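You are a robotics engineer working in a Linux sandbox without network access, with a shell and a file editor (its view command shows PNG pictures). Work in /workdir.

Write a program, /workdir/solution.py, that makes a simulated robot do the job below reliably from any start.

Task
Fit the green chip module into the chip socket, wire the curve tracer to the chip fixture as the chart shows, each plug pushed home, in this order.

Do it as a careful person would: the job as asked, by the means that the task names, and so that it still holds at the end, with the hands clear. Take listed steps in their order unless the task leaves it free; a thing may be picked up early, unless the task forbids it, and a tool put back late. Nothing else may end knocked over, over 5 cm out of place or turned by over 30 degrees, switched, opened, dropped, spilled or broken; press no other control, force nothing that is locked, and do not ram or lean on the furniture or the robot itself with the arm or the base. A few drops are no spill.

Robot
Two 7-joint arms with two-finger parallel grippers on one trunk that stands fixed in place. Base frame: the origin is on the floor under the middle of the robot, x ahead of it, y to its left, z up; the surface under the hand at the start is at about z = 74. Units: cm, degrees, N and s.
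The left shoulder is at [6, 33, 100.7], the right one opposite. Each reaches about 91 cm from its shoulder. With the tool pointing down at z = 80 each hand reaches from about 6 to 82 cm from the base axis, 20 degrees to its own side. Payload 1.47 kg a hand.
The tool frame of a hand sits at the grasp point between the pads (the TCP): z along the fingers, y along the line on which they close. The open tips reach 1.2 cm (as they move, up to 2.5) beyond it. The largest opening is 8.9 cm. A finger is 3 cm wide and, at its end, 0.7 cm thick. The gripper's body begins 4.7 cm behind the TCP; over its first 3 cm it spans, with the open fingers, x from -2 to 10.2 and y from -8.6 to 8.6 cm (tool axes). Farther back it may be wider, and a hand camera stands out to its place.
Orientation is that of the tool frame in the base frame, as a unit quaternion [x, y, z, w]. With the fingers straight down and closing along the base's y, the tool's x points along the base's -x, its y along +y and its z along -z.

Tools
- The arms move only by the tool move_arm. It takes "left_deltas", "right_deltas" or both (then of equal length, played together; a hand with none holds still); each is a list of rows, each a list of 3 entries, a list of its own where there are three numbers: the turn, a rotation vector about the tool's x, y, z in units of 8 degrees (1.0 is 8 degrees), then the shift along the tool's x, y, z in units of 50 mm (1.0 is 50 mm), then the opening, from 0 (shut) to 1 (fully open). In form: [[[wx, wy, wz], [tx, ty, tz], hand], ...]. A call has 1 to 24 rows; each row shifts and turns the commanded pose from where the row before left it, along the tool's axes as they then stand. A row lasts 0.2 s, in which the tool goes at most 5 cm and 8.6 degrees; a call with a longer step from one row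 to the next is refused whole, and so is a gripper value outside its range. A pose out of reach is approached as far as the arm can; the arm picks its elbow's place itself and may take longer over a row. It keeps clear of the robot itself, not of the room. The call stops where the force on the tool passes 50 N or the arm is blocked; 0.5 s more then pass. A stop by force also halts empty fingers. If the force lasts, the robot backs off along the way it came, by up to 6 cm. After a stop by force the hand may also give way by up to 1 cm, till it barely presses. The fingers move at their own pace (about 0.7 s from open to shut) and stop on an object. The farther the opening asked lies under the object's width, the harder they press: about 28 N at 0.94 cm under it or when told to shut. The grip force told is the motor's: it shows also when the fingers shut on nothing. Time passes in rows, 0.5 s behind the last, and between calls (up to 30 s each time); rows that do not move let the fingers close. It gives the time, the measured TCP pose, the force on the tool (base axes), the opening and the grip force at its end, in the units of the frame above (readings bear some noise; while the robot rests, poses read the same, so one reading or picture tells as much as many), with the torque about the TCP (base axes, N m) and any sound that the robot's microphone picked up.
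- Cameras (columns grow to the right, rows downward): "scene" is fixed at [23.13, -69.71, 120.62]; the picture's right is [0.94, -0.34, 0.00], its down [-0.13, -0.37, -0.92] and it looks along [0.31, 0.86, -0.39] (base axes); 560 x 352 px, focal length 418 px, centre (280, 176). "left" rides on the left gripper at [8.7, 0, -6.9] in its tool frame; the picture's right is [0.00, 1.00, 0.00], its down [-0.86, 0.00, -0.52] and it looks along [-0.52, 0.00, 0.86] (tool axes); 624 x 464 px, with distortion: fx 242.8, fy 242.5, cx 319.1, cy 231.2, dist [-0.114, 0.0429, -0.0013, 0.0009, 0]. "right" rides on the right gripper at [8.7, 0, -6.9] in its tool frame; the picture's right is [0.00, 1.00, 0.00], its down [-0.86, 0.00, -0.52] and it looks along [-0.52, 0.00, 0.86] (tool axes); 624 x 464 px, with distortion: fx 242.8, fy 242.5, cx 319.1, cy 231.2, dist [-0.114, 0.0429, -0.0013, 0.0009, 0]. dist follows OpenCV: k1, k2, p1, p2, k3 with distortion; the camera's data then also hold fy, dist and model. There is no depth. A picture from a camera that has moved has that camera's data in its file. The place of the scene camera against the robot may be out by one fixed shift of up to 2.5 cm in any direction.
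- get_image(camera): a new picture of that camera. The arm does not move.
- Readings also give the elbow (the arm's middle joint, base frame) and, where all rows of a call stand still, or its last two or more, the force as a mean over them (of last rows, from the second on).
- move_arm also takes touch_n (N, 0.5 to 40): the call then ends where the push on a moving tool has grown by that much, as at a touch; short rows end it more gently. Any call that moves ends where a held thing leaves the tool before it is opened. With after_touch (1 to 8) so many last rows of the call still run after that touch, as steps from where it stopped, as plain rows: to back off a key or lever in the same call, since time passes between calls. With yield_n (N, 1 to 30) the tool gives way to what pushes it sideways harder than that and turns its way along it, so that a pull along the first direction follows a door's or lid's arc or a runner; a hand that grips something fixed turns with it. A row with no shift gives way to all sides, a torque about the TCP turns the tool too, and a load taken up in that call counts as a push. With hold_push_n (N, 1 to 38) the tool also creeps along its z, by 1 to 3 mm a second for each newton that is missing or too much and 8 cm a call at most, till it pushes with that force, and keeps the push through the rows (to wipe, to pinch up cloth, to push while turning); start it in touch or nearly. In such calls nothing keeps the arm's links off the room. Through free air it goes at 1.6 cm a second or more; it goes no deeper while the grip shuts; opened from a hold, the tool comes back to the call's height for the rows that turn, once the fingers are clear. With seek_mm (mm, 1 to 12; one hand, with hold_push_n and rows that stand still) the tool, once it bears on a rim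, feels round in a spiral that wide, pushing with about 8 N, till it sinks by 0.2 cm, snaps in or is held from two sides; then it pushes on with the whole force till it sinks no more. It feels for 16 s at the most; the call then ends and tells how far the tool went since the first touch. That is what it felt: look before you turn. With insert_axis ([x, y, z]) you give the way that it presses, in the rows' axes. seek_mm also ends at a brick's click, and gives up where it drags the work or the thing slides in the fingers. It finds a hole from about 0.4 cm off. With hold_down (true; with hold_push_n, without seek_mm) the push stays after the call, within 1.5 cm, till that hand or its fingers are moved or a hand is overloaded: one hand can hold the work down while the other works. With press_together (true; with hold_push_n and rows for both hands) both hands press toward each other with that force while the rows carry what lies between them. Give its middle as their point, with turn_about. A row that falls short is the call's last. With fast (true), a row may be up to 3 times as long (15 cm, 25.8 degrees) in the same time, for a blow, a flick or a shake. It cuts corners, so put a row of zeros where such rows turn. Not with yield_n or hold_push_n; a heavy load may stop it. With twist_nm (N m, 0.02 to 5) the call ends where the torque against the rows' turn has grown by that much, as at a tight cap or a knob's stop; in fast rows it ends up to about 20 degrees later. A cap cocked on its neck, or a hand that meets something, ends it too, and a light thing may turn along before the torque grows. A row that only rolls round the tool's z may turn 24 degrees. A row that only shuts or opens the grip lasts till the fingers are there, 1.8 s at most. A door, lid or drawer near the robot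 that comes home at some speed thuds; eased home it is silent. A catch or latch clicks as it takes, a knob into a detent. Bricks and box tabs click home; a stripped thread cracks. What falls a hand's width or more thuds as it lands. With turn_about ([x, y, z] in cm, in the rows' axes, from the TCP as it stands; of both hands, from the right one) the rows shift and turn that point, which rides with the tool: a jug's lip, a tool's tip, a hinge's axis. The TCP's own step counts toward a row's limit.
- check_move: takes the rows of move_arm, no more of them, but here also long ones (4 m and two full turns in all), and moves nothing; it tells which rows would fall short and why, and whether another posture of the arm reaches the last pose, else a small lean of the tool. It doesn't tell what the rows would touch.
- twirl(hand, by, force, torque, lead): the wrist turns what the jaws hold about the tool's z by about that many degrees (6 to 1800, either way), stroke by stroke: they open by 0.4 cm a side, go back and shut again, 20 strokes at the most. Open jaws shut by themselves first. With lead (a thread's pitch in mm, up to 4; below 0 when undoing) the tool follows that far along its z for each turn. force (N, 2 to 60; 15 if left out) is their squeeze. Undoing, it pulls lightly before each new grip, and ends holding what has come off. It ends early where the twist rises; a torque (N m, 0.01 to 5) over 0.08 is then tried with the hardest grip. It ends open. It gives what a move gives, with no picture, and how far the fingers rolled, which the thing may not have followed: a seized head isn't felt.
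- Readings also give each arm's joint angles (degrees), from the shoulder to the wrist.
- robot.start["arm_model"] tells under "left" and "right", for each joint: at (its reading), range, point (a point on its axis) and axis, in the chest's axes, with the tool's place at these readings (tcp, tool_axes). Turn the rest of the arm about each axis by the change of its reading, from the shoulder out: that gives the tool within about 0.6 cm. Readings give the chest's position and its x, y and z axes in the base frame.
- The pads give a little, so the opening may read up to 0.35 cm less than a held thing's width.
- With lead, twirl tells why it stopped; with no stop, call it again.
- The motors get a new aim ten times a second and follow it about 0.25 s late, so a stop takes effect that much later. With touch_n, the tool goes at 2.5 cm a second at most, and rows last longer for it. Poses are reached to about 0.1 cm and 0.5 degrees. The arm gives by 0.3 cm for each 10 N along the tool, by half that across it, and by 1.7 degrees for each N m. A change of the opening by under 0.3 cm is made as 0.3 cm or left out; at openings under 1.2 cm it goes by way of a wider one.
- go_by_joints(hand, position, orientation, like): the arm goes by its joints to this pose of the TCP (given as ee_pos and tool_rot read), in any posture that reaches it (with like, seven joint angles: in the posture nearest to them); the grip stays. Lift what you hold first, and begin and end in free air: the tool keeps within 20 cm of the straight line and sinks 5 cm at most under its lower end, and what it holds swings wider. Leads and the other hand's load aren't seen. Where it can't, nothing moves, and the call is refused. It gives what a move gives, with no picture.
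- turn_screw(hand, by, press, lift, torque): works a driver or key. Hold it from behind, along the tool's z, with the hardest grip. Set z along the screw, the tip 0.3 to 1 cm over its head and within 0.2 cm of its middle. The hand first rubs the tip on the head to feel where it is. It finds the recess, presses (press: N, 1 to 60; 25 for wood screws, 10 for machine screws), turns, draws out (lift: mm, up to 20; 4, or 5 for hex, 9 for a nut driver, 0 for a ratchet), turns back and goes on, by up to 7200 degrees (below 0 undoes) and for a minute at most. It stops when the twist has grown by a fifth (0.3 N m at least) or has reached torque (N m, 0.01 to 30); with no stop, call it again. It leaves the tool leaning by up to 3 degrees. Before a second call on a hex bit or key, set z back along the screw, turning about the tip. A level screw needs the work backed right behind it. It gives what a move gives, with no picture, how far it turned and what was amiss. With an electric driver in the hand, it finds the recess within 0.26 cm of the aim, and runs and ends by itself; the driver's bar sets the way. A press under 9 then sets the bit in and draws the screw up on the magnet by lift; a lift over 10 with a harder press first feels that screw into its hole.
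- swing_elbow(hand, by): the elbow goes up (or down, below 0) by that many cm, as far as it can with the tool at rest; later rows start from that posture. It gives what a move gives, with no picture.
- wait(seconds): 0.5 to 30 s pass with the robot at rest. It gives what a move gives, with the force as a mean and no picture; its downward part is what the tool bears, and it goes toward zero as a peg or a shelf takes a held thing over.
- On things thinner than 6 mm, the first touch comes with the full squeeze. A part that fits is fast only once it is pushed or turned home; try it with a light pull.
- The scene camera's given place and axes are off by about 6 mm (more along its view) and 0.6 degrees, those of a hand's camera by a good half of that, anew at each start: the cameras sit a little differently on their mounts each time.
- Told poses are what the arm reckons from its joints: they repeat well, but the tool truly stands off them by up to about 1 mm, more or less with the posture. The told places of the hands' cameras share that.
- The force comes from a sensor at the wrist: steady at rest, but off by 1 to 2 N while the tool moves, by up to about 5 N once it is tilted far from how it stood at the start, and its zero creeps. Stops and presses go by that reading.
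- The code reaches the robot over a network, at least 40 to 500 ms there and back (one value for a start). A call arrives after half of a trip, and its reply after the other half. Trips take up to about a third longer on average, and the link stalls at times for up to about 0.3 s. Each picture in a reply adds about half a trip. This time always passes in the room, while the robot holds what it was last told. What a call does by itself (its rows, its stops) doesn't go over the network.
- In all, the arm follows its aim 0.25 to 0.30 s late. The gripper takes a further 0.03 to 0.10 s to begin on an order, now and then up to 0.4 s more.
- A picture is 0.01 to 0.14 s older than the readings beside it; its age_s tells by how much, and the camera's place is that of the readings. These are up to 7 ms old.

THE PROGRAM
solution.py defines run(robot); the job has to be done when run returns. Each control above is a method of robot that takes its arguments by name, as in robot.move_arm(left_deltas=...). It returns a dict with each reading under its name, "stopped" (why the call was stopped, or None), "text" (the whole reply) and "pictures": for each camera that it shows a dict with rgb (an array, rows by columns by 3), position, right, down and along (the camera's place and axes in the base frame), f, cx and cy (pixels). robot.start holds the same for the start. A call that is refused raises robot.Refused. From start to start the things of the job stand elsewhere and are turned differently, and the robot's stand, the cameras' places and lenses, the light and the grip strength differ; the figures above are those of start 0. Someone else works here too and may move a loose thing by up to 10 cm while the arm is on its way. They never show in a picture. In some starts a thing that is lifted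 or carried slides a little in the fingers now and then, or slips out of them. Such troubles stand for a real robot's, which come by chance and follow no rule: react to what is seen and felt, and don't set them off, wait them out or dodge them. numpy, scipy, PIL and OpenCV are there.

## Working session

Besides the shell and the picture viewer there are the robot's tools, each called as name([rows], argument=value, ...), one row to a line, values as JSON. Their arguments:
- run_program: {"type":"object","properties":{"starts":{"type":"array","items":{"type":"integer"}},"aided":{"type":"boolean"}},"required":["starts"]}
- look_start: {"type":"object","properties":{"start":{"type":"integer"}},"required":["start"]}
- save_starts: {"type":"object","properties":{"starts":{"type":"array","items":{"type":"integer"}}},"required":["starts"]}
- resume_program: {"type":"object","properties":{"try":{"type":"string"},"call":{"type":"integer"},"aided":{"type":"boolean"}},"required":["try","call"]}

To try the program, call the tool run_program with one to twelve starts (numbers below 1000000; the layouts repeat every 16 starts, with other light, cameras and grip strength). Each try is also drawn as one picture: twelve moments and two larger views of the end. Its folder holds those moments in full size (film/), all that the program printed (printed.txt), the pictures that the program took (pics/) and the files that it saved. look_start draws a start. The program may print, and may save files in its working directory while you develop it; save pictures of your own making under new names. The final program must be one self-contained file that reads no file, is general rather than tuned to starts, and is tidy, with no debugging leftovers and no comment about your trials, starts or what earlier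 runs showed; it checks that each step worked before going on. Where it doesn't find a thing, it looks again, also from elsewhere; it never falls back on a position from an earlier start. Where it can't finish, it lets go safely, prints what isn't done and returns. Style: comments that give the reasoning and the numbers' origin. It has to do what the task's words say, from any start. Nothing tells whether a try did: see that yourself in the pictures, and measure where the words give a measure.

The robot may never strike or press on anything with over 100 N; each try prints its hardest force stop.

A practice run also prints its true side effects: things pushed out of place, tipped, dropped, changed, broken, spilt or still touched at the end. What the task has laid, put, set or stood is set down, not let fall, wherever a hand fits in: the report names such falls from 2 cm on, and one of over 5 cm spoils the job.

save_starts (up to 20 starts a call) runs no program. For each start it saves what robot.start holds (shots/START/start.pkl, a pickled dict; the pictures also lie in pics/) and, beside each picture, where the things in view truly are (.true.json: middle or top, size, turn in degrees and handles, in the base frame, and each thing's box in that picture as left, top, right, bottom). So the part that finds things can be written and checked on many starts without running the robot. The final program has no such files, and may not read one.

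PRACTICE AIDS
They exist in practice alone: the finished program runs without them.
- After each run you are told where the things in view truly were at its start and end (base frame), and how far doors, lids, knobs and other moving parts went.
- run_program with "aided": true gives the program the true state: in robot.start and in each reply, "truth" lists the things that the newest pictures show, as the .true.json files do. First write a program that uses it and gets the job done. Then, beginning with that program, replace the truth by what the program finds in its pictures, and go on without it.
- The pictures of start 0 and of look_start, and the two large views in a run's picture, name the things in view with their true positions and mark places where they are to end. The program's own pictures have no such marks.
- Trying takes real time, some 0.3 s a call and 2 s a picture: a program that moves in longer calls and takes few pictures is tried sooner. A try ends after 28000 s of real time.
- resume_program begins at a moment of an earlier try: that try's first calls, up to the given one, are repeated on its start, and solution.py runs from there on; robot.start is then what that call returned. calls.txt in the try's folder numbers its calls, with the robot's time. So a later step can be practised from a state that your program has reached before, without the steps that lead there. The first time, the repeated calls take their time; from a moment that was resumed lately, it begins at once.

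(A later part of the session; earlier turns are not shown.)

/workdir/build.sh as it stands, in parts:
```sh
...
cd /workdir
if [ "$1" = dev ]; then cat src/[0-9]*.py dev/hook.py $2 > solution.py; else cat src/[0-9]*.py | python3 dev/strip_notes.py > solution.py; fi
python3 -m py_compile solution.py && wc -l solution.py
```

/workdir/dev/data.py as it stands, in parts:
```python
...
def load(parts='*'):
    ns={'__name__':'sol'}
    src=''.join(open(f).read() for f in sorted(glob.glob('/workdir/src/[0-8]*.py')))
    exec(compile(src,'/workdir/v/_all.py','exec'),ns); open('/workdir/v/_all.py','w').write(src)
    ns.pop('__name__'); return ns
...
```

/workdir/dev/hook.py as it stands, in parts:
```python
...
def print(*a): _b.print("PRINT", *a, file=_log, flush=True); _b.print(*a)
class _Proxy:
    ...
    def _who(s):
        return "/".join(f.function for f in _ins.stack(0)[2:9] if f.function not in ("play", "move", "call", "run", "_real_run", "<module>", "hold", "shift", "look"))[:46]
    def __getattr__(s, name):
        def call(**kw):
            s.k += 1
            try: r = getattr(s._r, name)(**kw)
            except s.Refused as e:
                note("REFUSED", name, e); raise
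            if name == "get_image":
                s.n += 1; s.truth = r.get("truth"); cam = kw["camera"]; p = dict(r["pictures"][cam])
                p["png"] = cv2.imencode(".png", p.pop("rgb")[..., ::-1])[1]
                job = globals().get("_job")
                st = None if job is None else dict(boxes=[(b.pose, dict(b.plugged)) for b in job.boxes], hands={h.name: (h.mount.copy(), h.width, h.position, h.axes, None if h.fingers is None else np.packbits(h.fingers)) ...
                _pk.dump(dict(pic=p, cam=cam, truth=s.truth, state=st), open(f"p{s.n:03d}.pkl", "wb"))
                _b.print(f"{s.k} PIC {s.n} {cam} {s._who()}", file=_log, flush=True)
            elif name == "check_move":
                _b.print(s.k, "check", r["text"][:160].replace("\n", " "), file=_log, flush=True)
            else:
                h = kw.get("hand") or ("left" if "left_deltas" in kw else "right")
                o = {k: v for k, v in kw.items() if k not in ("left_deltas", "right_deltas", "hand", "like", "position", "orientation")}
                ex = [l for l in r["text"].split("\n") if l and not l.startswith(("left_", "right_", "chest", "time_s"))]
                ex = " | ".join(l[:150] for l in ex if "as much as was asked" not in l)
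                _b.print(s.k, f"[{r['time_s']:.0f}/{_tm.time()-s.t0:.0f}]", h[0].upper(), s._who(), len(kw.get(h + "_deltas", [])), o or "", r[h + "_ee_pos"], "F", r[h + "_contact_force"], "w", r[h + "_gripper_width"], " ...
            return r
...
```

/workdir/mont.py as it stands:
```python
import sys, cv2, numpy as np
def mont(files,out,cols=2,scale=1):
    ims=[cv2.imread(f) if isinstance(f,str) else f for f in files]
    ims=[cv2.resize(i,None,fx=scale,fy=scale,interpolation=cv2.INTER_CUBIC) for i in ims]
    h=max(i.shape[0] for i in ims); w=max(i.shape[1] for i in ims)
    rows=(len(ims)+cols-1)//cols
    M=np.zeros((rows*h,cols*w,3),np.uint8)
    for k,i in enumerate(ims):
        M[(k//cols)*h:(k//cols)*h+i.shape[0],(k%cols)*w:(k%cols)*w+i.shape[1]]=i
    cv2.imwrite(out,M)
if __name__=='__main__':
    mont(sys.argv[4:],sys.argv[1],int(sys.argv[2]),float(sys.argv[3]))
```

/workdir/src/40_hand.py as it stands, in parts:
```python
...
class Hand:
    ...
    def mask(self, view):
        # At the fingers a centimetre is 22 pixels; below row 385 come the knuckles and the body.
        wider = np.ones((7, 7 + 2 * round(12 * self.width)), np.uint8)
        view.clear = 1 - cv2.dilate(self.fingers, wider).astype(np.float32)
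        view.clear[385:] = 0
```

```bash
cd /workdir; wc runs/011_start32/log.txt; cut -c1-260 runs/011_start32/log.txt | sed -n 1,110p
```

```text
  375  8649 52586 runs/011_start32/log.txt
1 [2/1] R grip/get_bearings 1  [38.4, -7.84, 105.54] F [0.0, -0.1, 0.0] w 0.0 j7 -141.2  right joints allow a turn about the tool's z of: [320.0, -30.0]
2 [4/3] R unwind/get_bearings/_run_code/_run_module_as_m 0  [35.95, -13.99, 95.99] F [0.0, -0.6, -0.2] w 0.0 j7 -95.5  
3 [5/4] L grip/get_bearings 1  [40.52, 22.22, 106.87] F [-0.1, 0.0, -0.1] w 0.0 j7 -135.5  left joints allow a turn about the tool's z of: [80.0, -340.0]
4 [7/5] L unwind/get_bearings/_run_code/_run_module_as_m 0  [36.0, 25.99, 96.01] F [-0.4, -0.3, 0.7] w 0.0 j7 -119.3  
5 PIC 1 left locate/get_bearings/_run_code
6 [10/9] L travel/locate/get_bearings 4  [51.9, 28.68, 88.01] F [-0.3, -0.3, 0.8] w 0.0 j7 -104.8  left joints allow a turn about the tool's z of: [70.0, -280.0]
7 PIC 2 left locate/get_bearings/_run_code
8 [12/12] L travel/locate/get_bearings 6  [52.79, 33.56, 87.0] F [0.1, -0.1, -0.3] w 0.0 j7 -146.2  left joints allow a turn about the tool's z of: [40.0, -350.0]
9 PIC 3 left locate/get_bearings/_run_code
10 [14/14] L travel/locate/get_bearings 3  [49.43, 36.69, 99.59] F [0.1, -0.2, 0.1] w 0.0 j7 -153.3  left joints allow a turn about the tool's z of: [40.0, -350.0]
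11 PIC 4 left locate/get_bearings/_run_code
  # curve tracer [60.41 28.39  0.1 ] mount [-0.2  -0.27  0.69] [-0.21 -0.01  0.01] miss 0.04371623727217866
12 PIC 5 right locate/get_bearings/_run_code
13 [18/19] R travel/locate/get_bearings 5  [50.16, -0.93, 88.06] F [0.4, -0.9, 0.1] w 0.0 j7 -96.1  right joints allow a turn about the tool's z of: [350.0, -80.0]
14 PIC 6 right locate/get_bearings/_run_code
15 [20/21] R travel/locate/get_bearings 6  [51.49, -5.79, 86.99] F [0.2, -0.3, 0.3] w 0.0 j7 -154.5  right joints allow a turn about the tool's z of: [360.0, -20.0]
16 PIC 7 right locate/get_bearings/_run_code
17 [23/24] R travel/locate/get_bearings 3  [48.27, -8.92, 99.38] F [0.5, -0.1, 0.0] w 0.0 j7 -151.1  right joints allow a turn about the tool's z of: [320.0, -20.0]
18 PIC 8 right locate/get_bearings/_run_code
  # chip fixture [58.47 -0.63  4.25] mount [-0.26 -0.09 -0.32] [-0.1  -0.2  -0.03] miss 0.03716952797867634
19 [26/27] R travel/get_bearings 7  [53.13, -9.02, 107.03] F [0.5, -1.3, -0.6] w 0.0 j7 -112.3  right joints allow a turn about the tool's z of: [360.0, -60.0]
20 PIC 9 right get_bearings/_run_code/_run_module_as_main
PRINT Chart: red to jack 2, yellow to jack 3, green to jack 8, blue to jack 6, black to jack 5
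21 [29/30] R travel/chip_seated/fit_chip 7  [62.24, -0.35, 94.94] F [0.2, -0.3, 0.3] w 0.0 j7 -157.8  right joints allow a turn about the tool's z of: [350.0, -20.0]
22 PIC 10 right chip_seated/fit_chip/_run_code
  # chip seated? 0.0 [ -0.98  -0.98 -12.  ]
23 [31/33] R travel/lookout/search/fit_chip 4  [48.11, -9.5, 99.6] F [0.1, 0.0, -0.1] w 0.0 j7 -151.0  right joints allow a turn about the tool's z of: [320.0, -20.0]
24 PIC 11 right lookout/search/fit_chip
25 [33/35] R travel/lookout/search/fit_chip 4  [52.43, -26.21, 99.44] F [0.1, 0.0, 0.0] w 0.0 j7 -171.5  right joints allow a turn about the tool's z of: [340.0, 0.0]
26 [36/38] R unwind/lookout/search/fit_chip 0  [52.34, -26.14, 99.44] F [0.1, -0.3, 0.1] w 0.0 j7 -142.3  
27 PIC 12 right lookout/search/fit_chip
28 [42/43] R travel/hover/fit_chip 23  [64.67, -23.42, 89.05] F [0.6, -0.1, 0.1] w 0.0 j7 1.7  right joints allow a turn about the tool's z of: [180.0, -190.0]
29 PIC 13 right hover/fit_chip/_run_code
  # chip [ 64.69 -23.17  26.5 ] socket [  3.89  -0.01 -74.  ]
30 [44/46] R travel/take/fit_chip 3  [64.62, -23.3, 79.48] F [0.5, -0.3, -0.1] w 3.81 j7 3.4  right joints allow a turn about the tool's z of: [180.0, -190.0]
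31 [46/47] R take/fit_chip 1  [64.73, -23.07, 78.64] F [0.4, -0.5, 0.0] w 3.81 j7 4.0  right joints allow a turn about the tool's z of: [180.0, -190.0]
32 [47/48] R take/fit_chip 1 {'touch': 4} [64.6, -23.2, 77.16] F [0.2, -0.3, 0.4] w 3.81 j7 4.6  right joints allow a turn about the tool's z of: [180.0, -190.0]
33 [48/49] R grip/take/fit_chip 1  [64.63, -23.16, 77.29] F [0.3, -0.3, 0.3] w 0.0 j7 4.6  right joints allow a turn about the tool's z of: [180.0, -190.0]
  # took [ 64.69 -23.17  77.28] (np.float64(206.5), 0, 0) short -0.12 width 0.00
34 [49/50] R grip/take/fit_chip 1  [64.63, -23.16, 77.29] F [0.4, -0.3, 0.3] w 3.81 j7 4.6  right joints allow a turn about the tool's z of: [180.0, -190.0]
35 [55/54] R travel/chip_seated/fit_chip 24  [62.57, -2.36, 94.29] F [0.3, -0.6, 0.1] w 3.81 j7 -120.1  right joints allow a turn about the tool's z of: [290.0, -60.0]
36 [57/56] R travel/chip_seated/fit_chip 2  [62.24, -0.36, 94.99] F [0.1, -0.4, 0.1] w 3.81 j7 -130.8  right joints allow a turn about the tool's z of: [300.0, -40.0]
37 PIC 14 right chip_seated/fit_chip/_run_code
  # chip seated? 0.0 [ -0.98  -0.98 -12.  ]
38 [59/58] R travel/lookout/search/fit_chip 4  [48.04, -9.32, 99.49] F [0.4, -0.3, 0.3] w 2.21 j7 -117.2  right joints allow a turn about the tool's z of: [320.0, -70.0]
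39 PIC 15 right lookout/search/fit_chip
40 [62/62] R travel/lookout/search/fit_chip 4  [52.29, -26.14, 99.39] F [0.3, -0.1, 0.1] w 2.21 j7 -133.5  right joints allow a turn about the tool's z of: [340.0, -50.0]
41 PIC 16 right lookout/search/fit_chip
42 [69/68] R travel/hover/fit_chip 22  [59.59, -22.77, 89.17] F [0.4, 0.0, 0.2] w 2.21 j7 7.8  right joints allow a turn about the tool's z of: [180.0, -200.0]
43 PIC 17 right hover/fit_chip/_run_code
  # chip [ 59.65 -22.31  27.  ] socket [  3.85   0.02 -74.  ]
44 [71/71] R travel/take/fit_chip 3  [59.62, -22.29, 79.42] F [0.3, 0.0, 0.8] w 3.81 j7 13.0  right joints allow a turn about the tool's z of: [180.0, -200.0]
45 [72/72] R take/fit_chip 1  [59.63, -22.28, 78.55] F [0.2, -0.2, 0.2] w 3.81 j7 13.5  right joints allow a turn about the tool's z of: [180.0, -200.0]
46 [73/73] R take/fit_chip 1 {'touch': 4} [59.73, -22.4, 77.31] F [0.3, -0.2, 0.2] w 3.81 j7 14.1  right joints allow a turn about the tool's z of: [180.0, -200.0]
47 [74/74] R grip/take/fit_chip 1  [59.65, -22.4, 77.32] F [0.2, -0.1, 0.1] w 2.6 j7 14.2  right joints allow a turn about the tool's z of: [180.0, -200.0]
  # took [ 59.65 -22.31  77.28] (np.float64(207.0), 0, 0) short 0.03 width 2.60
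48 [80/83] R seat_chip/fit_chip 24  [62.06, -3.16, 87.51] F [0.9, -0.5, 0.0] w 2.6 j7 -107.6  right joints allow a turn about the tool's z of: [290.0, -70.0]
49 [81/85] R seat_chip/fit_chip 3  [62.41, -0.28, 87.45] F [0.3, -0.4, -0.1] w 2.6 j7 -127.5  right joints allow a turn about the tool's z of: [300.0, -50.0]
50 [82/87] R seat_chip/fit_chip 1  [62.24, -0.29, 86.87] F [0.5, 0.1, 0.3] w 2.6 j7 -127.4  right joints allow a turn about the tool's z of: [300.0, -50.0]
51 [83/88] R seat_chip/fit_chip 1  [62.31, -0.36, 86.39] F [0.0, -0.3, 0.1] w 2.6 j7 -127.4  right joints allow a turn about the tool's z of: [300.0, -50.0]
52 [84/90] R seat_chip/fit_chip 1 {'touch': 3} [62.35, -0.29, 85.49] F [0.5, -0.4, 3.2] w 2.6 j7 -127.1  right joints allow a turn about the tool's z of: [300.0, -50.0]
  # chip touch [ 0.04  0.04 -0.03]
53 [85/91] R seat_chip/fit_chip 1  [62.33, -0.32, 85.5] F [1.1, 0.7, 2.2] w 2.6 j7 -127.1  right joints allow a turn about the tool's z of: [300.0, -50.0]
54 [86/93] R grip/seat_chip/fit_chip 1  [62.29, -0.38, 85.38] F [0.3, -0.1, 0.4] w 3.81 j7 -126.9  right joints allow a turn about the tool's z of: [300.0, -50.0]
55 [87/94] R seat_chip/fit_chip 1  [62.35, -0.41, 87.82] F [0.3, -0.3, 0.1] w 3.81 j7 -127.6  right joints allow a turn about the tool's z of: [300.0, -50.0]
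56 [88/95] R grip/seat_chip/fit_chip 1  [62.33, -0.36, 87.84] F [0.2, -0.3, 0.1] w 0.0 j7 -127.6  right joints allow a turn about the tool's z of: [300.0, -50.0]
57 [90/97] R seat_chip/fit_chip 1 {'touch': 4} [62.36, -0.3, 86.48] F [-3.4, -4.8, 16.6] w 0.0 j7 -127.5  right joints allow a turn about the tool's z of: [300.0, -50.0]
58 [91/100] R seat_chip/fit_chip 5  [62.42, -0.24, 86.45] F [-6.3, -6.9, 28.0] w 0.0 j7 -127.5  right joints allow a turn about the tool's z of: [300.0, -50.0]
  # chip pressed [0.11 0.09 0.93] [-6.3 -6.9 28. ]
59 [93/102] R travel/chip_seated/fit_chip 2  [62.18, -0.41, 93.13] F [0.1, -0.1, 0.5] w 0.0 j7 -129.5  right joints allow a turn about the tool's z of: [300.0, -40.0]
60 PIC 18 right chip_seated/fit_chip/_run_code
  # chip seated? 0.73531485 [-0.33 -0.02 -0.5 ]
61 PIC 19 left lookout/make_room/connect/wire
62 [97/107] L travel/hover/pick_plug/make_room/connect 13  [55.41, 41.67, 87.03] F [0.2, -0.2, 0.1] w 2.21 j7 -77.3  left joints allow a turn about the tool's z of: [110.0, -270.0]
63 PIC 20 left hover/pick_plug/make_room/connect/wire
  # yellow wide [55.41 41.62 88.5 ] near [array([55.37, 41.83, 90.  ])]
  # grasp {'cost': np.float64(1.5800000476837157), 'position': array([55.14, 42.13, 76.76]), 'angles': (np.float64(90.0), 0, -6), 'opening': 2.2, 'square': False, 'along': -0.3}
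64 [99/110] L travel/take/pick_plug/make_room/connect 3  [55.17, 42.09, 78.92] F [-0.1, 0.0, 0.3] w 2.21 j7 -69.7  left joints allow a turn about the tool's z of: [120.0, -270.0]
65 [100/111] L take/pick_plug/make_room/connect/wire 1  [55.12, 42.1, 78.11] F [0.1, -0.2, 0.1] w 2.21 j7 -68.9  left joints allow a turn about the tool's z of: [120.0, -270.0]
66 [101/113] L take/pick_plug/make_room/connect/wire 1 {'touch': 4} [55.19, 42.09, 76.74] F [0.2, -0.2, 0.4] w 2.21 j7 -67.4  left joints allow a turn about the tool's z of: [120.0, -270.0]
67 [102/117] L grip/take/pick_plug/make_room/connect 1  [55.17, 42.12, 76.74] F [0.0, -0.1, 0.2] w 1.23 j7 -67.5  left joints allow a turn about the tool's z of: [120.0, -270.0]
  # took [55.14 42.13 76.76] (np.float64(90.0), 0, -6) short -0.02 width 1.23
68 [109/138] L set_down/pick_plug/make_room/connect/wire 4 {'touch_n': 6.0} [49.35, 43.53, 84.97] F [0.2, -0.3, -0.3] w 1.23 j7 -81.2  left joints allow a turn about the tool's z of: [110.0, -270.0]
69 [113/151] L set_down/pick_plug/make_room/connect/wire 2 {'touch_n': 6.0} [49.37, 43.61, 77.97] F [0.2, 0.0, -0.1] w 1.23 j7 -72.7  left joints allow a turn about the tool's z of: [120.0, -270.0]
70 [114/154] L set_down/pick_plug/make_room/connect/wire 1 {'touch': 3} [49.34, 43.6, 76.75] F [-1.5, 0.5, 3.4] w 1.23 j7 -71.7  left joints allow a turn about the tool's z of: [120.0, -270.0]
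71 [115/156] L grip/set_down/pick_plug/make_room/connect 1  [49.38, 43.61, 76.65] F [-0.2, -0.1, 0.1] w 2.21 j7 -71.7  left joints allow a turn about the tool's z of: [120.0, -270.0]
72 [119/160] L travel/lookout/make_room/connect/wire 16  [49.47, 36.35, 99.5] F [0.2, -0.2, -0.1] w 2.21 j7 -154.5  left joints allow a turn about the tool's z of: [40.0, -350.0]
73 PIC 21 left lookout/make_room/connect/wire
74 PIC 22 left lookout/search/connect/wire
75 [124/166] L travel/hover/pick_plug/connect/wire 14  [39.52, 48.63, 87.07] F [0.3, -0.2, 0.0] w 2.21 j7 -81.7  left joints allow a turn about the tool's z of: [110.0, -280.0]
76 PIC 23 left hover/pick_plug/connect/wire
  # red wide [39.63 48.6  95.  ] near [array([39.53, 48.83, 95.5 ])]
  # grasp {'cost': np.float64(0.0), 'position': array([39.59, 48.24, 76.65]), 'angles': (np.float64(95.5), 0, 0), 'opening': 2.2, 'square': True, 'along': 0.0}
77 [126/168] L travel/take/pick_plug/connect/wire 3  [39.59, 48.27, 78.94] F [0.3, -0.2, 0.1] w 2.21 j7 -81.4  left joints allow a turn about the tool's z of: [110.0, -280.0]
78 [126/169] L take/pick_plug/connect/wire 1  [39.6, 48.24, 77.87] F [0.4, -0.1, 0.0] w 2.21 j7 -80.1  left joints allow a turn about the tool's z of: [110.0, -280.0]
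79 [128/170] L take/pick_plug/connect/wire 1 {'touch': 4} [39.63, 48.21, 76.6] F [0.4, -0.2, -0.2] w 2.21 j7 -78.0  left joints allow a turn about the tool's z of: [110.0, -280.0]
80 [129/171] L grip/take/pick_plug/connect/wire 1  [39.65, 48.22, 76.61] F [0.0, -0.2, 0.2] w 1.2 j7 -77.9  left joints allow a turn about the tool's z of: [110.0, -280.0]
  # took [39.59 48.24 76.65] (np.float64(95.5), 0, 0) short -0.05 width 1.20
81 [131/177] L travel/insert/connect/wire 7  [39.62, 48.21, 76.62] F [0.1, -0.2, -0.4] w 1.2 j7 -81.6  left joints allow a turn about the tool's z of: [110.0, -280.0]
82 [144/213] L insert/connect/wire 17 {'touch_n': 6.0} [52.76, 31.72, 86.46] F [0.2, 0.0, -0.1] w 1.2 j7 -149.6  left joints allow a turn about the tool's z of: [40.0, -350.0]
83 PIC 24 left insert/connect/wire
  # sighted True [-0.03 -0.01 -0.  ]
84 [147/220] L insert/connect/wire 6  [54.16, 36.77, 80.06] F [0.2, 0.0, -0.2] w 1.2 j7 -150.9  left joints allow a turn about the tool's z of: [30.0, -350.0]
85 [148/223] L insert/connect/wire 1  [55.28, 36.79, 80.14] F [0.3, -0.1, -0.2] w 1.2 j7 -151.1  left joints allow a turn about the tool's z of: [30.0, -350.0]
86 [149/225] L insert/connect/wire 1  [56.16, 36.74, 80.23] F [-0.1, -0.1, 0.1] w 1.2 j7 -151.2  left joints allow a turn about the tool's z of: [30.0, -350.0]
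  # aim error [-0.    0.03 -0.07]
87 [152/232] L insert/connect/wire 9 {'touch': 4} [57.58, 36.79, 80.22] F [-7.0, 0.9, 4.9] w 1.2 j7 -151.9  left joints allow a turn about the tool's z of: [30.0, -350.0]
  # touch at 0.80 [ 0.   -0.02 -0.06]
88 [167/262] L insert/connect/wire 4 {'hold_push_n': 8, 'seek_mm': 5, 'insert_axis': [-1, 0, 0]} [57.88, 36.9, 80.36] F [-1.9, 0.3, -0.3] w 1.2 j7 -154.3 STOP left joints allow a turn about the tool's z of: [30.0, -360.0] | the left tool went since the first t
  # seek to 1.00 [ 0.   -0.01 -0.03]
```

```bash
cd /workdir; python3 - <<'E'
import re
s=open('dev/hook.py').read()
s=s.replace('if "as much as was asked" not in l)','if "as much as was asked" not in l and "joints allow a turn" not in l)')
s=s.replace('"_real_run", "<module>",','"_real_run", "<module>", "_run_code", "_run_module_as_main", "wire",')
open('dev/hook.py','w').write(s)
E
cat > lg <<'E'
#!/bin/bash
# lg run start from to
sed -E "s/(left|right) joints allow a turn about the tool's z of: \[[^]]*\]( \| )?//; s/np.float64//g; s/\/connect\/wire//; s/array//g" runs/$1_start$2/log.txt | sed -n "${3:-1},${4:-9999}p" | cut -c1-${W:-230}
E
chmod +x lg; ./lg 011 32 110 190
```

```text
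  # seek to 1.00 [ 0.   -0.01 -0.03]
89 [168/264] L insert 4  [57.89, 36.9, 80.36] F [-9.3, 0.8, 3.2] w 1.2 j7 -154.3  
90 [170/267] L insert 4  [57.91, 36.9, 80.36] F [-14.8, 0.7, 5.5] w 1.2 j7 -154.4  
91 [172/270] L insert 4  [58.08, 36.9, 80.31] F [-16.4, 0.9, 6.7] w 1.2 j7 -154.5  
92 [173/273] L insert 4  [58.38, 36.89, 80.31] F [-16.4, 1.0, 6.5] w 1.2 j7 -154.5  heard: snap
  # home True depth 1.47 force 16.4 [ 0.   -0.01  0.07]
93 [174/275] L insert 1  [58.35, 36.9, 80.28] F [2.8, 1.1, -2.1] w 1.2 j7 -154.2  
  # unloaded depth 1.47 [ 0.   -0.02  0.05]
94 [175/276] L grip/insert 1  [58.16, 36.86, 80.27] F [0.5, -0.2, -0.2] w 2.21 j7 -154.1  
95 [178/278] L travel/lookout 6  [49.42, 36.47, 99.51] F [0.3, 0.0, 0.0] w 2.21 j7 -158.9  
96 PIC 25 left lookout
97 [180/280] R travel/lookout/make_room 4  [48.06, -9.46, 99.46] F [0.3, 0.2, 0.1] w 0.0 j7 -116.2  
98 PIC 26 right lookout/make_room
99 PIC 27 right lookout/search
100 [184/285] R travel/hover/pick_plug 13  [43.52, -2.93, 87.05] F [0.3, -0.3, -0.1] w 2.21 j7 -24.5  
101 PIC 28 right hover/pick_plug
  # red wide [ 43.46  -2.95 270.5 ] near [([ 43.31,  -3.11, 270.  ])]
  # grasp {'cost': (0.0), 'position': ([43.31, -2.51, 76.65]), 'angles': ((270.0), 0, 0), 'opening': 2.2, 'square': True, 'along': 0.0}
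102 [186/287] R travel/take/pick_plug 3  [43.22, -2.43, 78.79] F [0.1, -0.1, 0.6] w 2.21 j7 -17.5  
103 [187/288] R take/pick_plug 1  [43.3, -2.58, 77.93] F [0.0, -0.2, 0.3] w 2.21 j7 -16.9  
104 [188/289] R take/pick_plug 1 {'touch': 4} [43.34, -2.49, 76.74] F [-0.1, 0.0, 0.2] w 2.21 j7 -15.8  
105 [189/290] R grip/take/pick_plug 1  [43.32, -2.5, 76.72] F [-0.1, -0.1, 0.4] w 1.23 j7 -15.8  
  # took [43.31 -2.51 76.65] ((270.0), 0, 0) short 0.09 width 1.23
106 [192/296] R travel/insert 7  [43.35, -2.51, 76.71] F [0.2, -0.2, 0.3] w 1.23 j7 -15.8  
107 [202/328] R insert 17 {'touch_n': 6.0} [49.19, 9.85, 86.46] F [-0.2, -0.1, 0.2] w 1.23 j7 -90.6  right hand out of reach, approached as far as the arm can: row 16 (row 16: joint 1 at its end (1 is at the shoulder); short by 1.
  # carry stopped [-0.2 -0.1  0.2]
108 [205/340] R set_down 13 {'touch_n': 6.0} [45.86, 6.69, 84.99] F [0.5, 0.1, 0.6] w 1.23 j7 -7.1  
109 [209/355] R set_down 2 {'touch_n': 6.0} [45.86, 6.74, 77.97] F [0.1, -0.2, 0.1] w 1.23 j7 -5.3  
110 [210/358] R set_down 1 {'touch': 3} [45.9, 6.75, 76.67] F [0.7, -0.4, 1.8] w 1.23 j7 -5.1  
111 [211/362] R grip/set_down 1  [45.92, 6.77, 76.56] F [0.2, 0.0, 0.4] w 2.21 j7 -5.1  
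112 [215/367] R travel/lookout/search 16  [47.96, -9.62, 99.46] F [-0.1, -0.1, 0.9] w 2.21 j7 -106.2  
113 PIC 29 right lookout/search
114 [217/370] L travel/hover/pick_plug 2  [49.5, 37.96, 99.6] F [0.4, -0.3, 0.1] w 2.21 j7 -160.5  
115 [220/372] R travel/hover/pick_plug 10  [45.87, 6.02, 86.96] F [0.0, -0.5, 0.3] w 2.21 j7 -29.8  
116 PIC 30 right hover/pick_plug
  # red wide [ 45.85   5.99 293.  ] near [([ 45.86,   5.81, 293.  ])]
  # grasp {'cost': (0.0), 'position': ([45.63,  6.37, 76.65]), 'angles': ((293.0), 0, 0), 'opening': 2.2, 'square': True, 'along': 0.0}
117 [222/374] R travel/take/pick_plug 3  [45.59, 6.38, 78.9] F [-0.1, -0.1, 0.6] w 2.21 j7 -27.5  
118 [223/375] R take/pick_plug 1  [45.6, 6.3, 77.87] F [-0.3, -0.2, 0.5] w 2.21 j7 -27.3  
119 [224/375] R take/pick_plug 1 {'touch': 4} [45.66, 6.33, 76.66] F [0.2, 0.1, 0.4] w 2.21 j7 -27.1  
120 [225/377] R grip/take/pick_plug 1  [45.66, 6.31, 76.67] F [0.4, 0.1, 0.5] w 1.2 j7 -27.1  
  # took [45.63  6.37 76.65] ((293.0), 0, 0) short 0.01 width 1.20
121 [227/384] R travel/insert 7  [45.63, 6.42, 76.67] F [0.2, 0.2, 0.7] w 1.2 j7 -27.0  
122 [234/410] R insert 14 {'touch_n': 6.0} [48.7, 10.1, 86.54] F [0.0, 0.0, 0.3] w 1.2 j7 -80.4  right hand out of reach, approached as far as the arm can: row 11 (row 11: joint 1 at its end (1 is at the shoulder); short by 0.5 cm
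  # carry stopped [0.  0.  0.3]
123 [238/429] R set_down 12 {'touch_n': 6.0} [41.4, 5.08, 84.98] F [0.0, 0.2, 0.5] w 1.2 j7 0.2  
124 [242/446] R set_down 2 {'touch_n': 6.0} [41.34, 5.15, 77.83] F [0.2, -0.3, 0.3] w 1.2 j7 1.6  
125 [243/450] R set_down 1 {'touch': 3} [41.37, 5.16, 76.65] F [0.0, 0.2, 0.6] w 1.2 j7 1.8  
126 [244/453] R grip/set_down 1  [41.36, 5.16, 76.64] F [0.1, 0.2, 0.7] w 2.21 j7 1.8  
127 [248/456] R travel/lookout/search 16  [48.2, -9.44, 99.42] F [0.3, -0.3, 0.4] w 2.21 j7 -105.1  
128 PIC 31 right lookout/search
129 [252/460] R travel/hover/pick_plug 12  [41.48, 4.45, 86.87] F [0.3, 0.0, 0.3] w 2.21 j7 -11.2  
130 PIC 32 right hover/pick_plug
  # red wide [ 41.43   4.36 281.  ] near [([ 41.35,   4.21, 281.  ])]
  # grasp {'cost': (0.0), 'position': ([41.24,  4.8 , 76.65]), 'angles': ((281.0), 0, 0), 'opening': 2.2, 'square': True, 'along': 0.0}
131 [254/462] R travel/take/pick_plug 3  [41.31, 4.72, 78.83] F [0.1, 0.1, 0.3] w 2.21 j7 -9.3  
132 [255/463] R take/pick_plug 1  [41.21, 4.8, 78.04] F [0.2, -0.1, 0.6] w 2.21 j7 -9.0  
133 [256/464] R take/pick_plug 1 {'touch': 4} [41.21, 4.87, 76.6] F [0.0, 0.0, 0.4] w 2.21 j7 -8.8  
134 [257/466] R grip/take/pick_plug 1  [41.22, 4.86, 76.62] F [0.0, -0.2, 0.5] w 1.2 j7 -8.8  
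  # took [41.24  4.8  76.65] ((281.0), 0, 0) short -0.05 width 1.20
135 [259/473] R travel/insert 7  [41.24, 4.84, 76.61] F [-0.1, -0.6, 2.4] w 1.2 j7 -8.8  
136 [268/502] R insert 15 {'touch_n': 6.0} [47.99, 10.32, 86.47] F [0.3, -0.1, 0.3] w 1.2 j7 -83.5  right hand out of reach, approached as far as the arm can: row 13 (row 13: joint 1 at its end (1 is at the shoulder); short by 0.8
  # carry stopped [ 0.3 -0.1  0.3]
137 [271/513] R set_down 12 {'touch_n': 6.0} [45.83, 6.68, 85.01] F [0.1, -0.3, 0.2] w 1.23 j7 -6.3  
138 [274/528] R set_down 2 {'touch_n': 6.0} [45.89, 6.71, 77.88] F [0.3, -0.4, 0.2] w 1.23 j7 -4.9  
139 [276/531] R set_down 1 {'touch': 3} [45.9, 6.73, 76.6] F [0.7, -0.4, 2.7] w 1.2 j7 -4.7  
140 [277/534] R grip/set_down 1  [45.91, 6.69, 76.49] F [0.2, -0.5, 1.2] w 2.21 j7 -4.7  
141 [281/539] R travel/lookout/search 16  [47.96, -9.49, 99.5] F [0.4, -0.3, 0.2] w 2.21 j7 -105.6  
142 PIC 33 right lookout/search
143 [284/542] R travel/hover/pick_plug 10  [46.03, 5.9, 86.88] F [0.0, 0.1, 0.4] w 2.21 j7 -30.2  
144 PIC 34 right hover/pick_plug
  # red wide [ 45.94   5.9  293.5 ] near [([ 45.91,   5.73, 293.  ])]
  # grasp {'cost': (0.0), 'position': ([45.68,  6.28, 76.65]), 'angles': ((293.0), 0, 0), 'opening': 2.2, 'square': True, 'along': 0.0}
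145 [286/544] R travel/take/pick_plug 3  [45.58, 6.25, 78.87] F [0.3, -0.1, 0.8] w 2.21 j7 -27.1  
146 [287/545] R take/pick_plug 1  [45.8, 6.28, 78.0] F [0.2, 0.2, 0.6] w 2.21 j7 -27.2  
147 [288/546] R take/pick_plug 1 {'touch': 4} [45.54, 6.32, 76.64] F [0.1, -0.3, 0.6] w 2.21 j7 -26.7  
148 [290/548] R grip/take/pick_plug 1  [45.55, 6.3, 76.65] F [-0.1, -0.4, 0.7] w 1.23 j7 -26.7  
  # took [45.68  6.28 76.65] ((293.0), 0, 0) short -0.01 width 1.23
149 [292/555] R travel/insert 7  [45.55, 6.32, 76.62] F [-0.1, 0.3, 1.6] w 1.2 j7 -26.7  
150 [299/576] R insert 14 {'touch_n': 6.0} [48.61, 10.08, 86.49] F [0.3, -0.2, 0.3] w 1.2 j7 -79.9  right hand out of reach, approached as far as the arm can: row 11 (row 11: joint 1 at its end (1 is at the shoulder); short by 0.4
  # carry stopped [ 0.3 -0.2  0.3]
```

```bash
cd /workdir; ./lg 011 36 | grep -E "^  #|PRINT|STOP|heard" | cut -c1-200
```

```text
  # curve tracer [65.32 18.45  0.29] mount [-0.31 -0.14  0.57] [0.07 0.36 0.15] miss 0.05093632824005568
  # chip fixture [ 65.2  -11.56   0.15] mount [-0.46 -0.1   0.06] [0.06 0.06 0.09] miss 0.032325293342211125
PRINT Chart: red to jack 2, yellow to jack 3, green to jack 8, blue to jack 6, black to jack 5
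  # chip seated? 0.00013942509 [-0.47  0.13 -1.  ]
  # chip [ 72.4  -33.88  90.  ] socket [  3.83   0.02 -74.  ]
  # took [ 72.4  -33.88  77.28] ((270.0), 0, 0) short -0.04 width 2.60
  # chip touch [ 0.02 -0.03 -0.04]
  # chip pressed [0.11 0.03 1.05] [-10.5  -4.7  28.1]
  # chip seated? 0.74249816 [-0.35  0.    0.  ]
  # red wide [49.26 17.22 89.  ] near [([49.42, 17.69, 89.  ])]
  # grasp {'cost': (1.3672367334365845), 'position': ([49.41, 17.09, 76.83]), 'angles': ((89.0), 0, 0), 'opening': 2.2, 'square': False, 'along': 0.6}
  # took [49.41 17.09 76.83] ((89.0), 0, 0) short 0.05 width 1.24
  # red wide [47.93 23.37 88.5 ] near [([48.09, 23.78, 89.  ])]
  # grasp {'cost': (0.0), 'position': ([48.08, 23.18, 76.65]), 'angles': ((89.0), 0, 0), 'opening': 2.2, 'square': True, 'along': 0.0}
  # took [48.08 23.18 76.65] ((89.0), 0, 0) short 0.02 width 1.20
  # sighted True [ 0.02 -0.03 -0.02]
  # aim error [-0.    0.01 -0.03]
  # touch at 0.85 [ 0.   -0.07  0.17]
82 [119/230] L insert 4 {'hold_push_n': 8, 'seek_mm': 5, 'insert_axis': [-1, 0, 0]} [63.3, 26.8, 80.11] F [-1.4, 0.7, 0.2] w 1.2 j7 -143.0 STOP the left tool went since the first touch: [0.57, -0.07, 
  # seek to 1.56 [ 0.   -0.06  0.16]
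  # home True depth 1.56 force 1.4 [ 0.   -0.06  0.16]
  # unloaded depth 1.55 [ 0.   -0.06  0.17]
  # red wide [ 49.21 -19.95 259.  ] near [([ 49.06, -19.95, 259.  ])]
  # grasp {'cost': (1.4352939128875732), 'position': ([ 49.17, -19.36,  76.83]), 'angles': ((259.0), 0, 0), 'opening': 2.2, 'square': False, 'along': 0.6}
  # took [ 49.17 -19.36  76.83] ((259.0), 0, 0) short 0.24 width 1.24
  # red wide [ 45.78 -10.32 245.5 ] near [([ 45.62, -10.39, 245.5 ])]
  # grasp {'cost': (0.0), 'position': ([45.87, -9.84, 76.65]), 'angles': ((245.5), 0, 0), 'opening': 2.2, 'square': True, 'along': 0.0}
  # took [45.87 -9.84 76.65] ((245.5), 0, 0) short 0.05 width 1.24
  # sighted True [-0.03  0.04  0.03]
  # aim error [-0.    0.02  0.07]
  # touch at 0.84 [-0.    0.02  0.14]
115 [192/410] R insert 4 {'hold_push_n': 8, 'seek_mm': 5, 'insert_axis': [-1, 0, 0]} [63.27, -3.03, 80.27] F [-2.0, 0.2, 0.1] w 1.24 j7 -126.4 STOP the right tool went since the first touch: [0.73, 0.
  # seek to 1.67 [ 0.   -0.17  0.21]
119 [197/422] R insert 4  [63.79, -2.95, 80.3] F [-14.5, -3.5, 3.7] w 1.24 j7 -127.6  heard: snap
  # home True depth 2.16 force 14.5 [ 0.   -0.23  0.21]
  # unloaded depth 2.17 [ 0.   -0.22  0.2 ]
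  # yellow wide [58.85 32.48 90.  ] near [([59.12, 32.89, 91.  ])]
  # grasp {'cost': (0.0), 'position': ([59.13, 32.29, 76.65]), 'angles': ((91.0), 0, 0), 'opening': 2.2, 'square': True, 'along': 0.0}
  # took [59.13 32.29 76.65] ((91.0), 0, 0) short 0.04 width 1.20
  # sighted False [0. 0. 0.]
  # aim error [ 0.   -0.06 -0.04]
  # touch at 0.76 [ 0.   -0.06 -0.04]
139 [237/538] L insert 4 {'hold_push_n': 8, 'seek_mm': 5, 'insert_axis': [-1, 0, 0]} [62.86, 22.72, 80.23] F [-0.8, 0.5, 0.5] w 1.2 j7 -140.2 STOP the left tool went since the first touch: [0.35, 0.07
  # seek to 1.13 [ 0.   -0.03 -0.03]
143 [243/550] L insert 4  [63.38, 22.73, 80.26] F [-15.6, 2.4, 6.0] w 1.2 j7 -141.0  heard: snap
  # home True depth 1.62 force 15.6 [ 0.   -0.03 -0.02]
  # unloaded depth 1.62 [ 0.   -0.04 -0.03]
  # yellow wide [ 60.49 -15.28 272.  ] near [([ 60.4 , -15.34, 271.5 ])]
  # grasp {'cost': (1.960000047683716), 'position': ([ 59.89, -13.96,  76.86]), 'angles': ((271.5), 0, 12), 'opening': 1.8, 'square': False, 'along': 1.4}
  # took [ 59.89 -13.96  76.86] ((271.5), 0, 12) short 0.07 width 1.20
  # yellow wide [ 51.05  -6.62 256.  ] near [([ 50.9 ,  -6.66, 256.  ])]
  # grasp {'cost': (0.0), 'position': ([51.04, -6.07, 76.65]), 'angles': ((256.0), 0, 0), 'opening': 2.2, 'square': True, 'along': 0.0}
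  # took [51.04 -6.07 76.65] ((256.0), 0, 0) short 0.07 width 1.20
  # sighted True [ 0.33  0.22 -1.48]
  # aim error [-0.   -0.02 -0.03]
  # touch at 0.71 [-0.   -0.04  0.28]
175 [314/727] R insert 4 {'hold_push_n': 8, 'seek_mm': 5, 'insert_axis': [-1, 0, 0]} [63.51, -6.3, 80.23] F [-1.5, -0.2, 1.0] w 1.2 j7 -125.4 STOP the right tool went since the first touch: [0.56, 0.0
  # seek to 1.48 [-0.   -0.02  0.22]
  # home True depth 1.48 force 1.5 [-0.   -0.02  0.22]
  # unloaded depth 1.48 [-0.   -0.01  0.22]
  # green wide [50.64 29.16 77.5 ] near [([50.87, 29.47, 77.5 ])]
  # grasp {'cost': (0.0), 'position': ([50.75, 28.89, 76.65]), 'angles': ((77.5), 0, 0), 'opening': 2.2, 'square': True, 'along': 0.0}
  # took [50.75 28.89 76.65] ((77.5), 0, 0) short 0.08 width 1.24
  # sighted False [0. 0. 0.]
  # aim error [ 0.   -0.04 -0.05]
  # touch at 0.85 [ 0.   -0.07  0.01]
195 [352/821] L insert 4 {'hold_push_n': 8, 'seek_mm': 5, 'insert_axis': [-1, 0, 0]} [62.98, 18.45, 80.29] F [-1.4, 0.3, 0.5] w 1.2 j7 -135.1 STOP the left tool went since the first touch: [0.26, 0.0,
  # seek to 1.22 [ 0.   -0.07 -0.01]
198 [356/829] L insert 4  [63.41, 18.43, 80.27] F [-12.9, 3.4, 6.1] w 1.2 j7 -135.7  heard: snap
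  # home True depth 1.63 force 12.9 [ 0.   -0.05  0.04]
  # unloaded depth 1.63 [ 0.   -0.06  0.03]
  # green wide [ 49.86 -21.89 269.5 ] near [([ 49.81, -21.86, 269.  ])]
  # grasp {'cost': (0.0), 'position': ([ 49.82, -21.26,  76.65]), 'angles': ((269.0), 0, 0), 'opening': 2.2, 'square': True, 'along': 0.0}
  # took [ 49.82 -21.26  76.65] ((269.0), 0, 0) short -0.05 width 1.20
  # sighted True [ 0.01 -0.05 -0.16]
  # aim error [-0.   -0.11  0.08]
  # touch at 0.83 [-0.   -0.06  0.13]
218 [390/921] R insert 4 {'hold_push_n': 8, 'seek_mm': 5, 'insert_axis': [-1, 0, 0]} [63.03, -22.88, 80.23] F [-0.6, 0.6, 0.2] w 1.2 j7 -135.1 STOP the right tool went since the first touch: [0.57, -0
  # seek to 1.40 [0.   0.02 0.11]
222 [396/933] R insert 4  [63.62, -22.88, 80.23] F [-14.3, -2.6, 4.7] w 1.2 j7 -136.0  heard: snap
  # home True depth 1.97 force 14.2 [0.   0.01 0.15]
  # unloaded depth 1.98 [0.   0.02 0.13]
  # blue wide [43.01 37.24 90.  ] near [([43.17, 37.58, 90.  ])]
  # grasp {'cost': (0.0), 'position': ([43.17, 36.98, 76.65]), 'angles': ((90.0), 0, 0), 'opening': 2.2, 'square': True, 'along': 0.0}
  # took [43.17 36.98 76.65] ((90.0), 0, 0) short 0.03 width 1.24
  # sighted False [0. 0. 0.]
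  # aim error [ 0.   -0.02 -0.12]
  # touch at 0.88 [ 0.   -0.06  0.01]
  # seek to 1.08 [ 0.   -0.09  0.03]
245 [454/1093] L insert 4  [63.37, 14.21, 80.31] F [-16.5, 0.7, 2.6] w 1.24 j7 -168.8  heard: snap
  # home True depth 1.53 force 16.5 [ 0.   -0.04  0.04]
  # unloaded depth 1.53 [ 0.   -0.05  0.03]
  # blue wide [ 42.26 -16.28 287.5 ] near [([ 42.26, -16.35, 287.  ])]
  # grasp {'cost': (0.0), 'position': ([ 42.08, -15.78,  76.65]), 'angles': ((287.0), 0, 0), 'opening': 2.2, 'square': True, 'along': 0.0}
  # took [ 42.08 -15.78  76.65] ((287.0), 0, 0) short 0.00 width 1.24
  # sighted True [ 0.22 -0.09  0.96]
  # aim error [-0.   -0.01  0.01]
  # touch at 0.79 [-0.   -0.05  0.16]
  # seek to 1.43 [0.   0.17 0.14]
268 [507/1255] R insert 4  [63.89, -16.62, 80.24] F [-12.4, 3.2, 0.5] w 1.24 j7 -134.4  heard: snap
  # home True depth 1.79 force 12.4 [0.   0.2  0.12]
  # unloaded depth 1.79 [0.   0.21 0.11]
  # black wide [57.16 24.43 85.  ] near [([57.32, 24.52, 85.5 ])]
  # grasp {'cost': (1.7232096052169799), 'position': ([57.22, 23.13, 76.83]), 'angles': ((85.5), 0, 0), 'opening': 1.8, 'square': False, 'along': 1.4}
  # black wide [57.47 22.99 81.  ] near [([57.81, 23.24, 80.  ])]
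  # grasp {'cost': (1.5600000476837157), 'position': ([57.34, 21.9 , 76.76]), 'angles': ((80.0), 0, -6), 'opening': 2.2, 'square': False, 'along': 1.4}
  # took [57.34 21.9  76.76] ((80.0), 0, -6) short -0.02 width 1.24
  # black wide [50.39 26.55 88.5 ] near [([50.79, 26.07, 82.  ])]
  # grasp {'cost': (1.9892034530639648), 'position': ([50.71, 25.48, 76.83]), 'angles': ((82.0), 0, 0), 'opening': 2.2, 'square': False, 'along': 0.6}
  # took [50.71 25.48 76.83] ((82.0), 0, 0) short 0.04 width 1.31
302 [565/1492] L set_down/pick_plug 4 {'touch_n': 6.0} [50.61, 25.59, 85.02] F [2.4, -0.6, -2.3] w 1.31 j7 -65.9 STOP 
303 [566/1502] L set_down/pick_plug 2 {'touch_n': 6.0} [50.52, 25.5, 82.98] F [-1.0, -0.2, -0.3] w 1.29 j7 -63.5 STOP stopped in row 1 (left hand): the held thing left the tool; the commanded pose is 
  # black wide [51.03 27.05 88.  ] near [([51.24, 26.65, 86.  ])]
  # grasp {'cost': (2.0295040607452393), 'position': ([51.2 , 26.05, 76.83]), 'angles': ((86.0), 0, 0), 'opening': 2.2, 'square': False, 'along': 0.6}
  # took [51.2  26.05 76.83] ((86.0), 0, 0) short -0.04 width 0.28
  # black wide [52.86 25.87 93.  ] near [([52.97, 27.57, 91.  ])]
  # grasp {'cost': (1.6079212427139282), 'position': ([52.98, 26.97, 76.83]), 'angles': ((91.0), 0, 0), 'opening': 2.2, 'square': False, 'along': 0.6}
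  # black wide [52.92 27.03 89.  ] near [([53.07, 26.99, 91.  ])]
  # grasp {'cost': (1.5987283325195312), 'position': ([53.09, 25.59, 76.83]), 'angles': ((91.0), 0, 0), 'opening': 2.2, 'square': False, 'along': 1.4}
  # took [53.09 25.59 76.83] ((91.0), 0, 0) short -0.06 width 1.31
332 [616/1641] L set_down/pick_plug 4 {'touch_n': 6.0} [52.5, 25.62, 85.04] F [0.9, -1.5, -1.5] w 1.31 j7 -55.6 STOP 
333 [617/1648] L set_down/pick_plug 2 {'touch_n': 6.0} [52.42, 25.66, 83.63] F [-0.6, -1.0, -0.6] w 1.31 j7 -54.2 STOP stopped in row 1 (left hand): the held thing left the tool; the commanded pose is
  # black wide [ 52.87  27.5  103.  ] near [([53.01, 27.21, 99.  ])]
  # grasp {'cost': (1.5997913217544555), 'position': ([53.23, 25.83, 76.83]), 'angles': ((99.0), 0, 0), 'opening': 2.2, 'square': False, 'along': 1.4}
  # took [53.23 25.83 76.83] ((99.0), 0, 0) short 0.22 width 1.24
344 [636/1732] L set_down/pick_plug 4 {'touch_n': 6.0} [51.76, 25.78, 84.93] F [1.1, -0.9, -0.7] w 1.2 j7 -50.4 STOP 
  # black wide [50.86 28.08 85.  ] near [([51.03, 28.44, 86.  ])]
  # grasp {'cost': (3.2035399723052973), 'position': ([50.89, 26.45, 76.83]), 'angles': ((266.0), 0, 0), 'opening': 2.2, 'square': False, 'along': 2.0}
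  # black wide [51.29 28.13 83.  ] near [([51.43, 28.36, 84.5 ])]
  # grasp {'cost': (2.9844944667816162), 'position': ([51.62, 30.35, 76.83]), 'angles': ((84.5), 0, 0), 'opening': 2.2, 'square': False, 'along': -2.0}
  # took [51.62 30.35 76.83] ((84.5), 0, 0) short 0.04 width 1.24
  # black wide [47.04 29.9  91.  ] near [([47.19, 30.19, 91.5 ])]
  # grasp {'cost': (0.0), 'position': ([47.2 , 29.59, 76.65]), 'angles': ((91.5), 0, 0), 'opening': 2.2, 'square': True, 'along': 0.0}
  # took [47.2  29.59 76.65] ((91.5), 0, 0) short 0.03 width 1.20
  # sighted False [0. 0. 0.]
  # aim error [-0.    0.08 -0.06]
  # touch at 0.84 [ 0.   -0.05 -0.05]
384 [727/1985] L insert 4 {'hold_push_n': 8, 'seek_mm': 5, 'insert_axis': [-1, 0, 0]} [63.12, 10.06, 80.29] F [-1.7, 0.4, 0.3] w 1.2 j7 -130.4 STOP the left tool went since the first touch: [0.5, 0.0,
  # seek to 1.31 [ 0.   -0.07 -0.04]
  # home True depth 1.31 force 1.7 [ 0.   -0.07 -0.04]
  # unloaded depth 1.31 [ 0.   -0.06 -0.04]
  # black wide [ 54.53 -19.43 265.5 ] near [([ 54.4 , -19.47, 265.  ])]
  # grasp {'cost': (0.0), 'position': ([ 54.46, -18.87,  76.65]), 'angles': ((265.0), 0, 0), 'opening': 2.2, 'square': True, 'along': 0.0}
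  # took [ 54.46 -18.87  76.65] ((265.0), 0, 0) short 0.07 width 1.24
  # sighted True [ 0.14 -0.28  0.84]
  # aim error [-0.    0.05 -0.06]
  # touch at 0.79 [ 0.   -0.08  0.14]
  # seek to 1.27 [ 0.   -0.02  0.18]
406 [777/2160] R insert 4  [63.9, -13.42, 80.28] F [-12.7, 3.1, -1.6] w 1.2 j7 -133.0  heard: snap
  # home True depth 1.58 force 12.7 [ 0.   -0.02  0.18]
  # unloaded depth 1.58 [ 0.   -0.01  0.17]
PRINT Done.
```

```bash
cd /workdir; cat >> dev/data.py <<'E'
def pic(ns,run,s,n):
    d=pickle.load(open(f'/workdir/runs/{run:03d}_start{s}/p{n:03d}.pkl','rb')); p=dict(d['pic']); p['rgb']=cv2.imdecode(p['png'],1)[...,::-1].copy()
    boxes=ns['make_boxes']()
    for b,(pose,pl) in zip(boxes,d['state']['boxes']): b.pose=pose; b.plugged=pl
    mount,width,pos,axes,fing=d['state']['hands'][d['cam']][:5]
    v=ns['View'](p,mount)
    if fing is not None:
        class H: pass
        h=H(); h.fingers=np.unpackbits(fing).reshape(p['rgb'].shape[:2]); h.width=width; ns['Hand'].mask(h,v)
    v.truth=d['truth']; v.tcp=pos; v.tool=axes; v.width=width
    return v,boxes
E
cat > pv <<'E'
#!/usr/bin/env python3
# pv run start n n n ... -> v/p.png (raw pictures)
import sys,pickle,cv2,numpy as np,os
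run,s=int(sys.argv[1]),int(sys.argv[2]); ims=[]
for n in sys.argv[3:]:
    d=pickle.load(open(f'/workdir/runs/{run:03d}_start{s}/p{int(n):03d}.pkl','rb')); im=cv2.imdecode(d['pic']['png'],1)[:400]
    cv2.putText(im,n,(5,20),0,0.7,(255,0,255),2); ims.append(im)
c=int(os.environ.get('C',2 if len(ims)<5 else 3))
while len(ims)%c: ims.append(ims[0]*0)
cv2.imwrite('/workdir/v/p.png',np.vstack([np.hstack(ims[i:i+c]) for i in range(0,len(ims),c)]))
E
chmod +x pv; ./lg 011 36 | grep -n "PIC" | sed -n 40,75p | tr '\n' ';'; python3 - <<'E'
import pickle,glob
d=pickle.load(open(glob.glob('/workdir/shots/*/start.pkl')[0],'rb'))
import json
for k,v in d['arm_model'].items():
    print(k, v if isinstance(v,str) else '')
    if isinstance(v,dict):
        for kk,vv in v.items(): print('  ',kk,vv)
E
```

```text
206:161 PIC 40 right lookout/search;208:163 PIC 41 right hover/pick_plug;218:170 PIC 42 right insert;233:179 PIC 43 right lookout;234:180 PIC 44 left lookout/make_room;235:181 PIC 45 left lookout/search;237:183 PIC 46 left hover/pick_plug;247:190 PIC 47 left insert;265:202 PIC 48 left lookout;266:203 PIC 49 right lookout/make_room;267:204 PIC 50 right lookout/search;269:206 PIC 51 right hover/pick_plug;279:213 PIC 52 right insert;298:226 PIC 53 right lookout;299:227 PIC 54 left lookout/make_room;300:228 PIC 55 left lookout/search;302:230 PIC 56 left hover/pick_plug;312:237 PIC 57 left insert;331:250 PIC 58 left lookout;332:251 PIC 59 right lookout/make_room;333:252 PIC 60 right lookout/search;335:254 PIC 61 right hover/pick_plug;345:261 PIC 62 right insert;362:272 PIC 63 right lookout;363:273 PIC 64 left lookout/make_room;364:274 PIC 65 left lookout/search;366:276 PIC 66 left hover/pick_plug;373:281 PIC 67 left lookout/search;375:283 PIC 68 left hover/pick_plug;388:293 PIC 69 left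 lookout/search;390:295 PIC 70 left lookout/search;392:297 PIC 71 left hover/pick_plug;405:307 PIC 72 left lookout/search;407:309 PIC 73 left lookout/search;409:311 PIC 74 left hover/pick_plug;419:318 PIC 75 left lookout/search;left 
   at [52.17, -7.89, -21.99, 113.22, -3.05, 74.1, -148.82]
   range [[-175.0, 175.0], [-116.0, 118.0], [-175.0, 175.0], [-3.0, 181.0], [-175.0, 175.0], [-95.0, 178.0], [-175.0, 175.0]]
   point [[6.0, 33.0, 0.0], [6.0, 33.0, 0.0], [3.53, 36.18, 29.02], [8.04, 33.57, 29.69], [38.24, 15.76, 27.76], [38.24, 15.76, 27.76], [44.75, 11.82, 18.07]]
   axis [[0.0, 0.0, -1.0], [0.7898, 0.6133, 0.0], [0.0842, -0.1084, -0.9905], [0.5049, 0.8616, -0.0514], [-0.8226, 0.4984, 0.2736], [0.5181, 0.8553, -0.0002], [-0.0002, 0.0004, 1.0]]
   slides [False, False, False, False, False, False, False]
   tcp [44.75, 11.81, 3.09]
   tool_axes [[-1.0, 0.0005, -0.0002], [0.0005, 1.0, -0.0004], [0.0002, -0.0004, -1.0]]
right 
   at [87.9, -44.56, -47.47, 110.83, -31.77, 100.98, -136.59]
   range [[-175.0, 175.0], [-116.0, 118.0], [-175.0, 175.0], [-3.0, 181.0], [-175.0, 175.0], [-95.0, 178.0], [-175.0, 175.0]]
   point [[6.0, -33.0, 0.0], [6.0, -33.0, 0.0], [5.25, -53.55, 20.88], [9.21, -51.16, 23.37], [35.55, -31.9, 36.34], [35.55, -31.9, 36.34], [41.07, -26.68, 26.64]]
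   axis [[0.0, 0.0, 1.0], [-0.9993, 0.0366, 0.0], [-0.0257, -0.7012, 0.7125], [-0.6564, 0.5494, 0.5171], [0.7138, 0.6741, 0.1899], [-0.6866, 0.7271, 0.0001], [-0.0005, -0.0003, -1.0]]
   slides [False, False, False, False, False, False, False]
   tcp [41.06, -26.69, 11.66]
   tool_axes [[-1.0, 0.001, 0.0005], [0.001, 1.0, -0.0003], [-0.0005, -0.0003, -1.0]]
```

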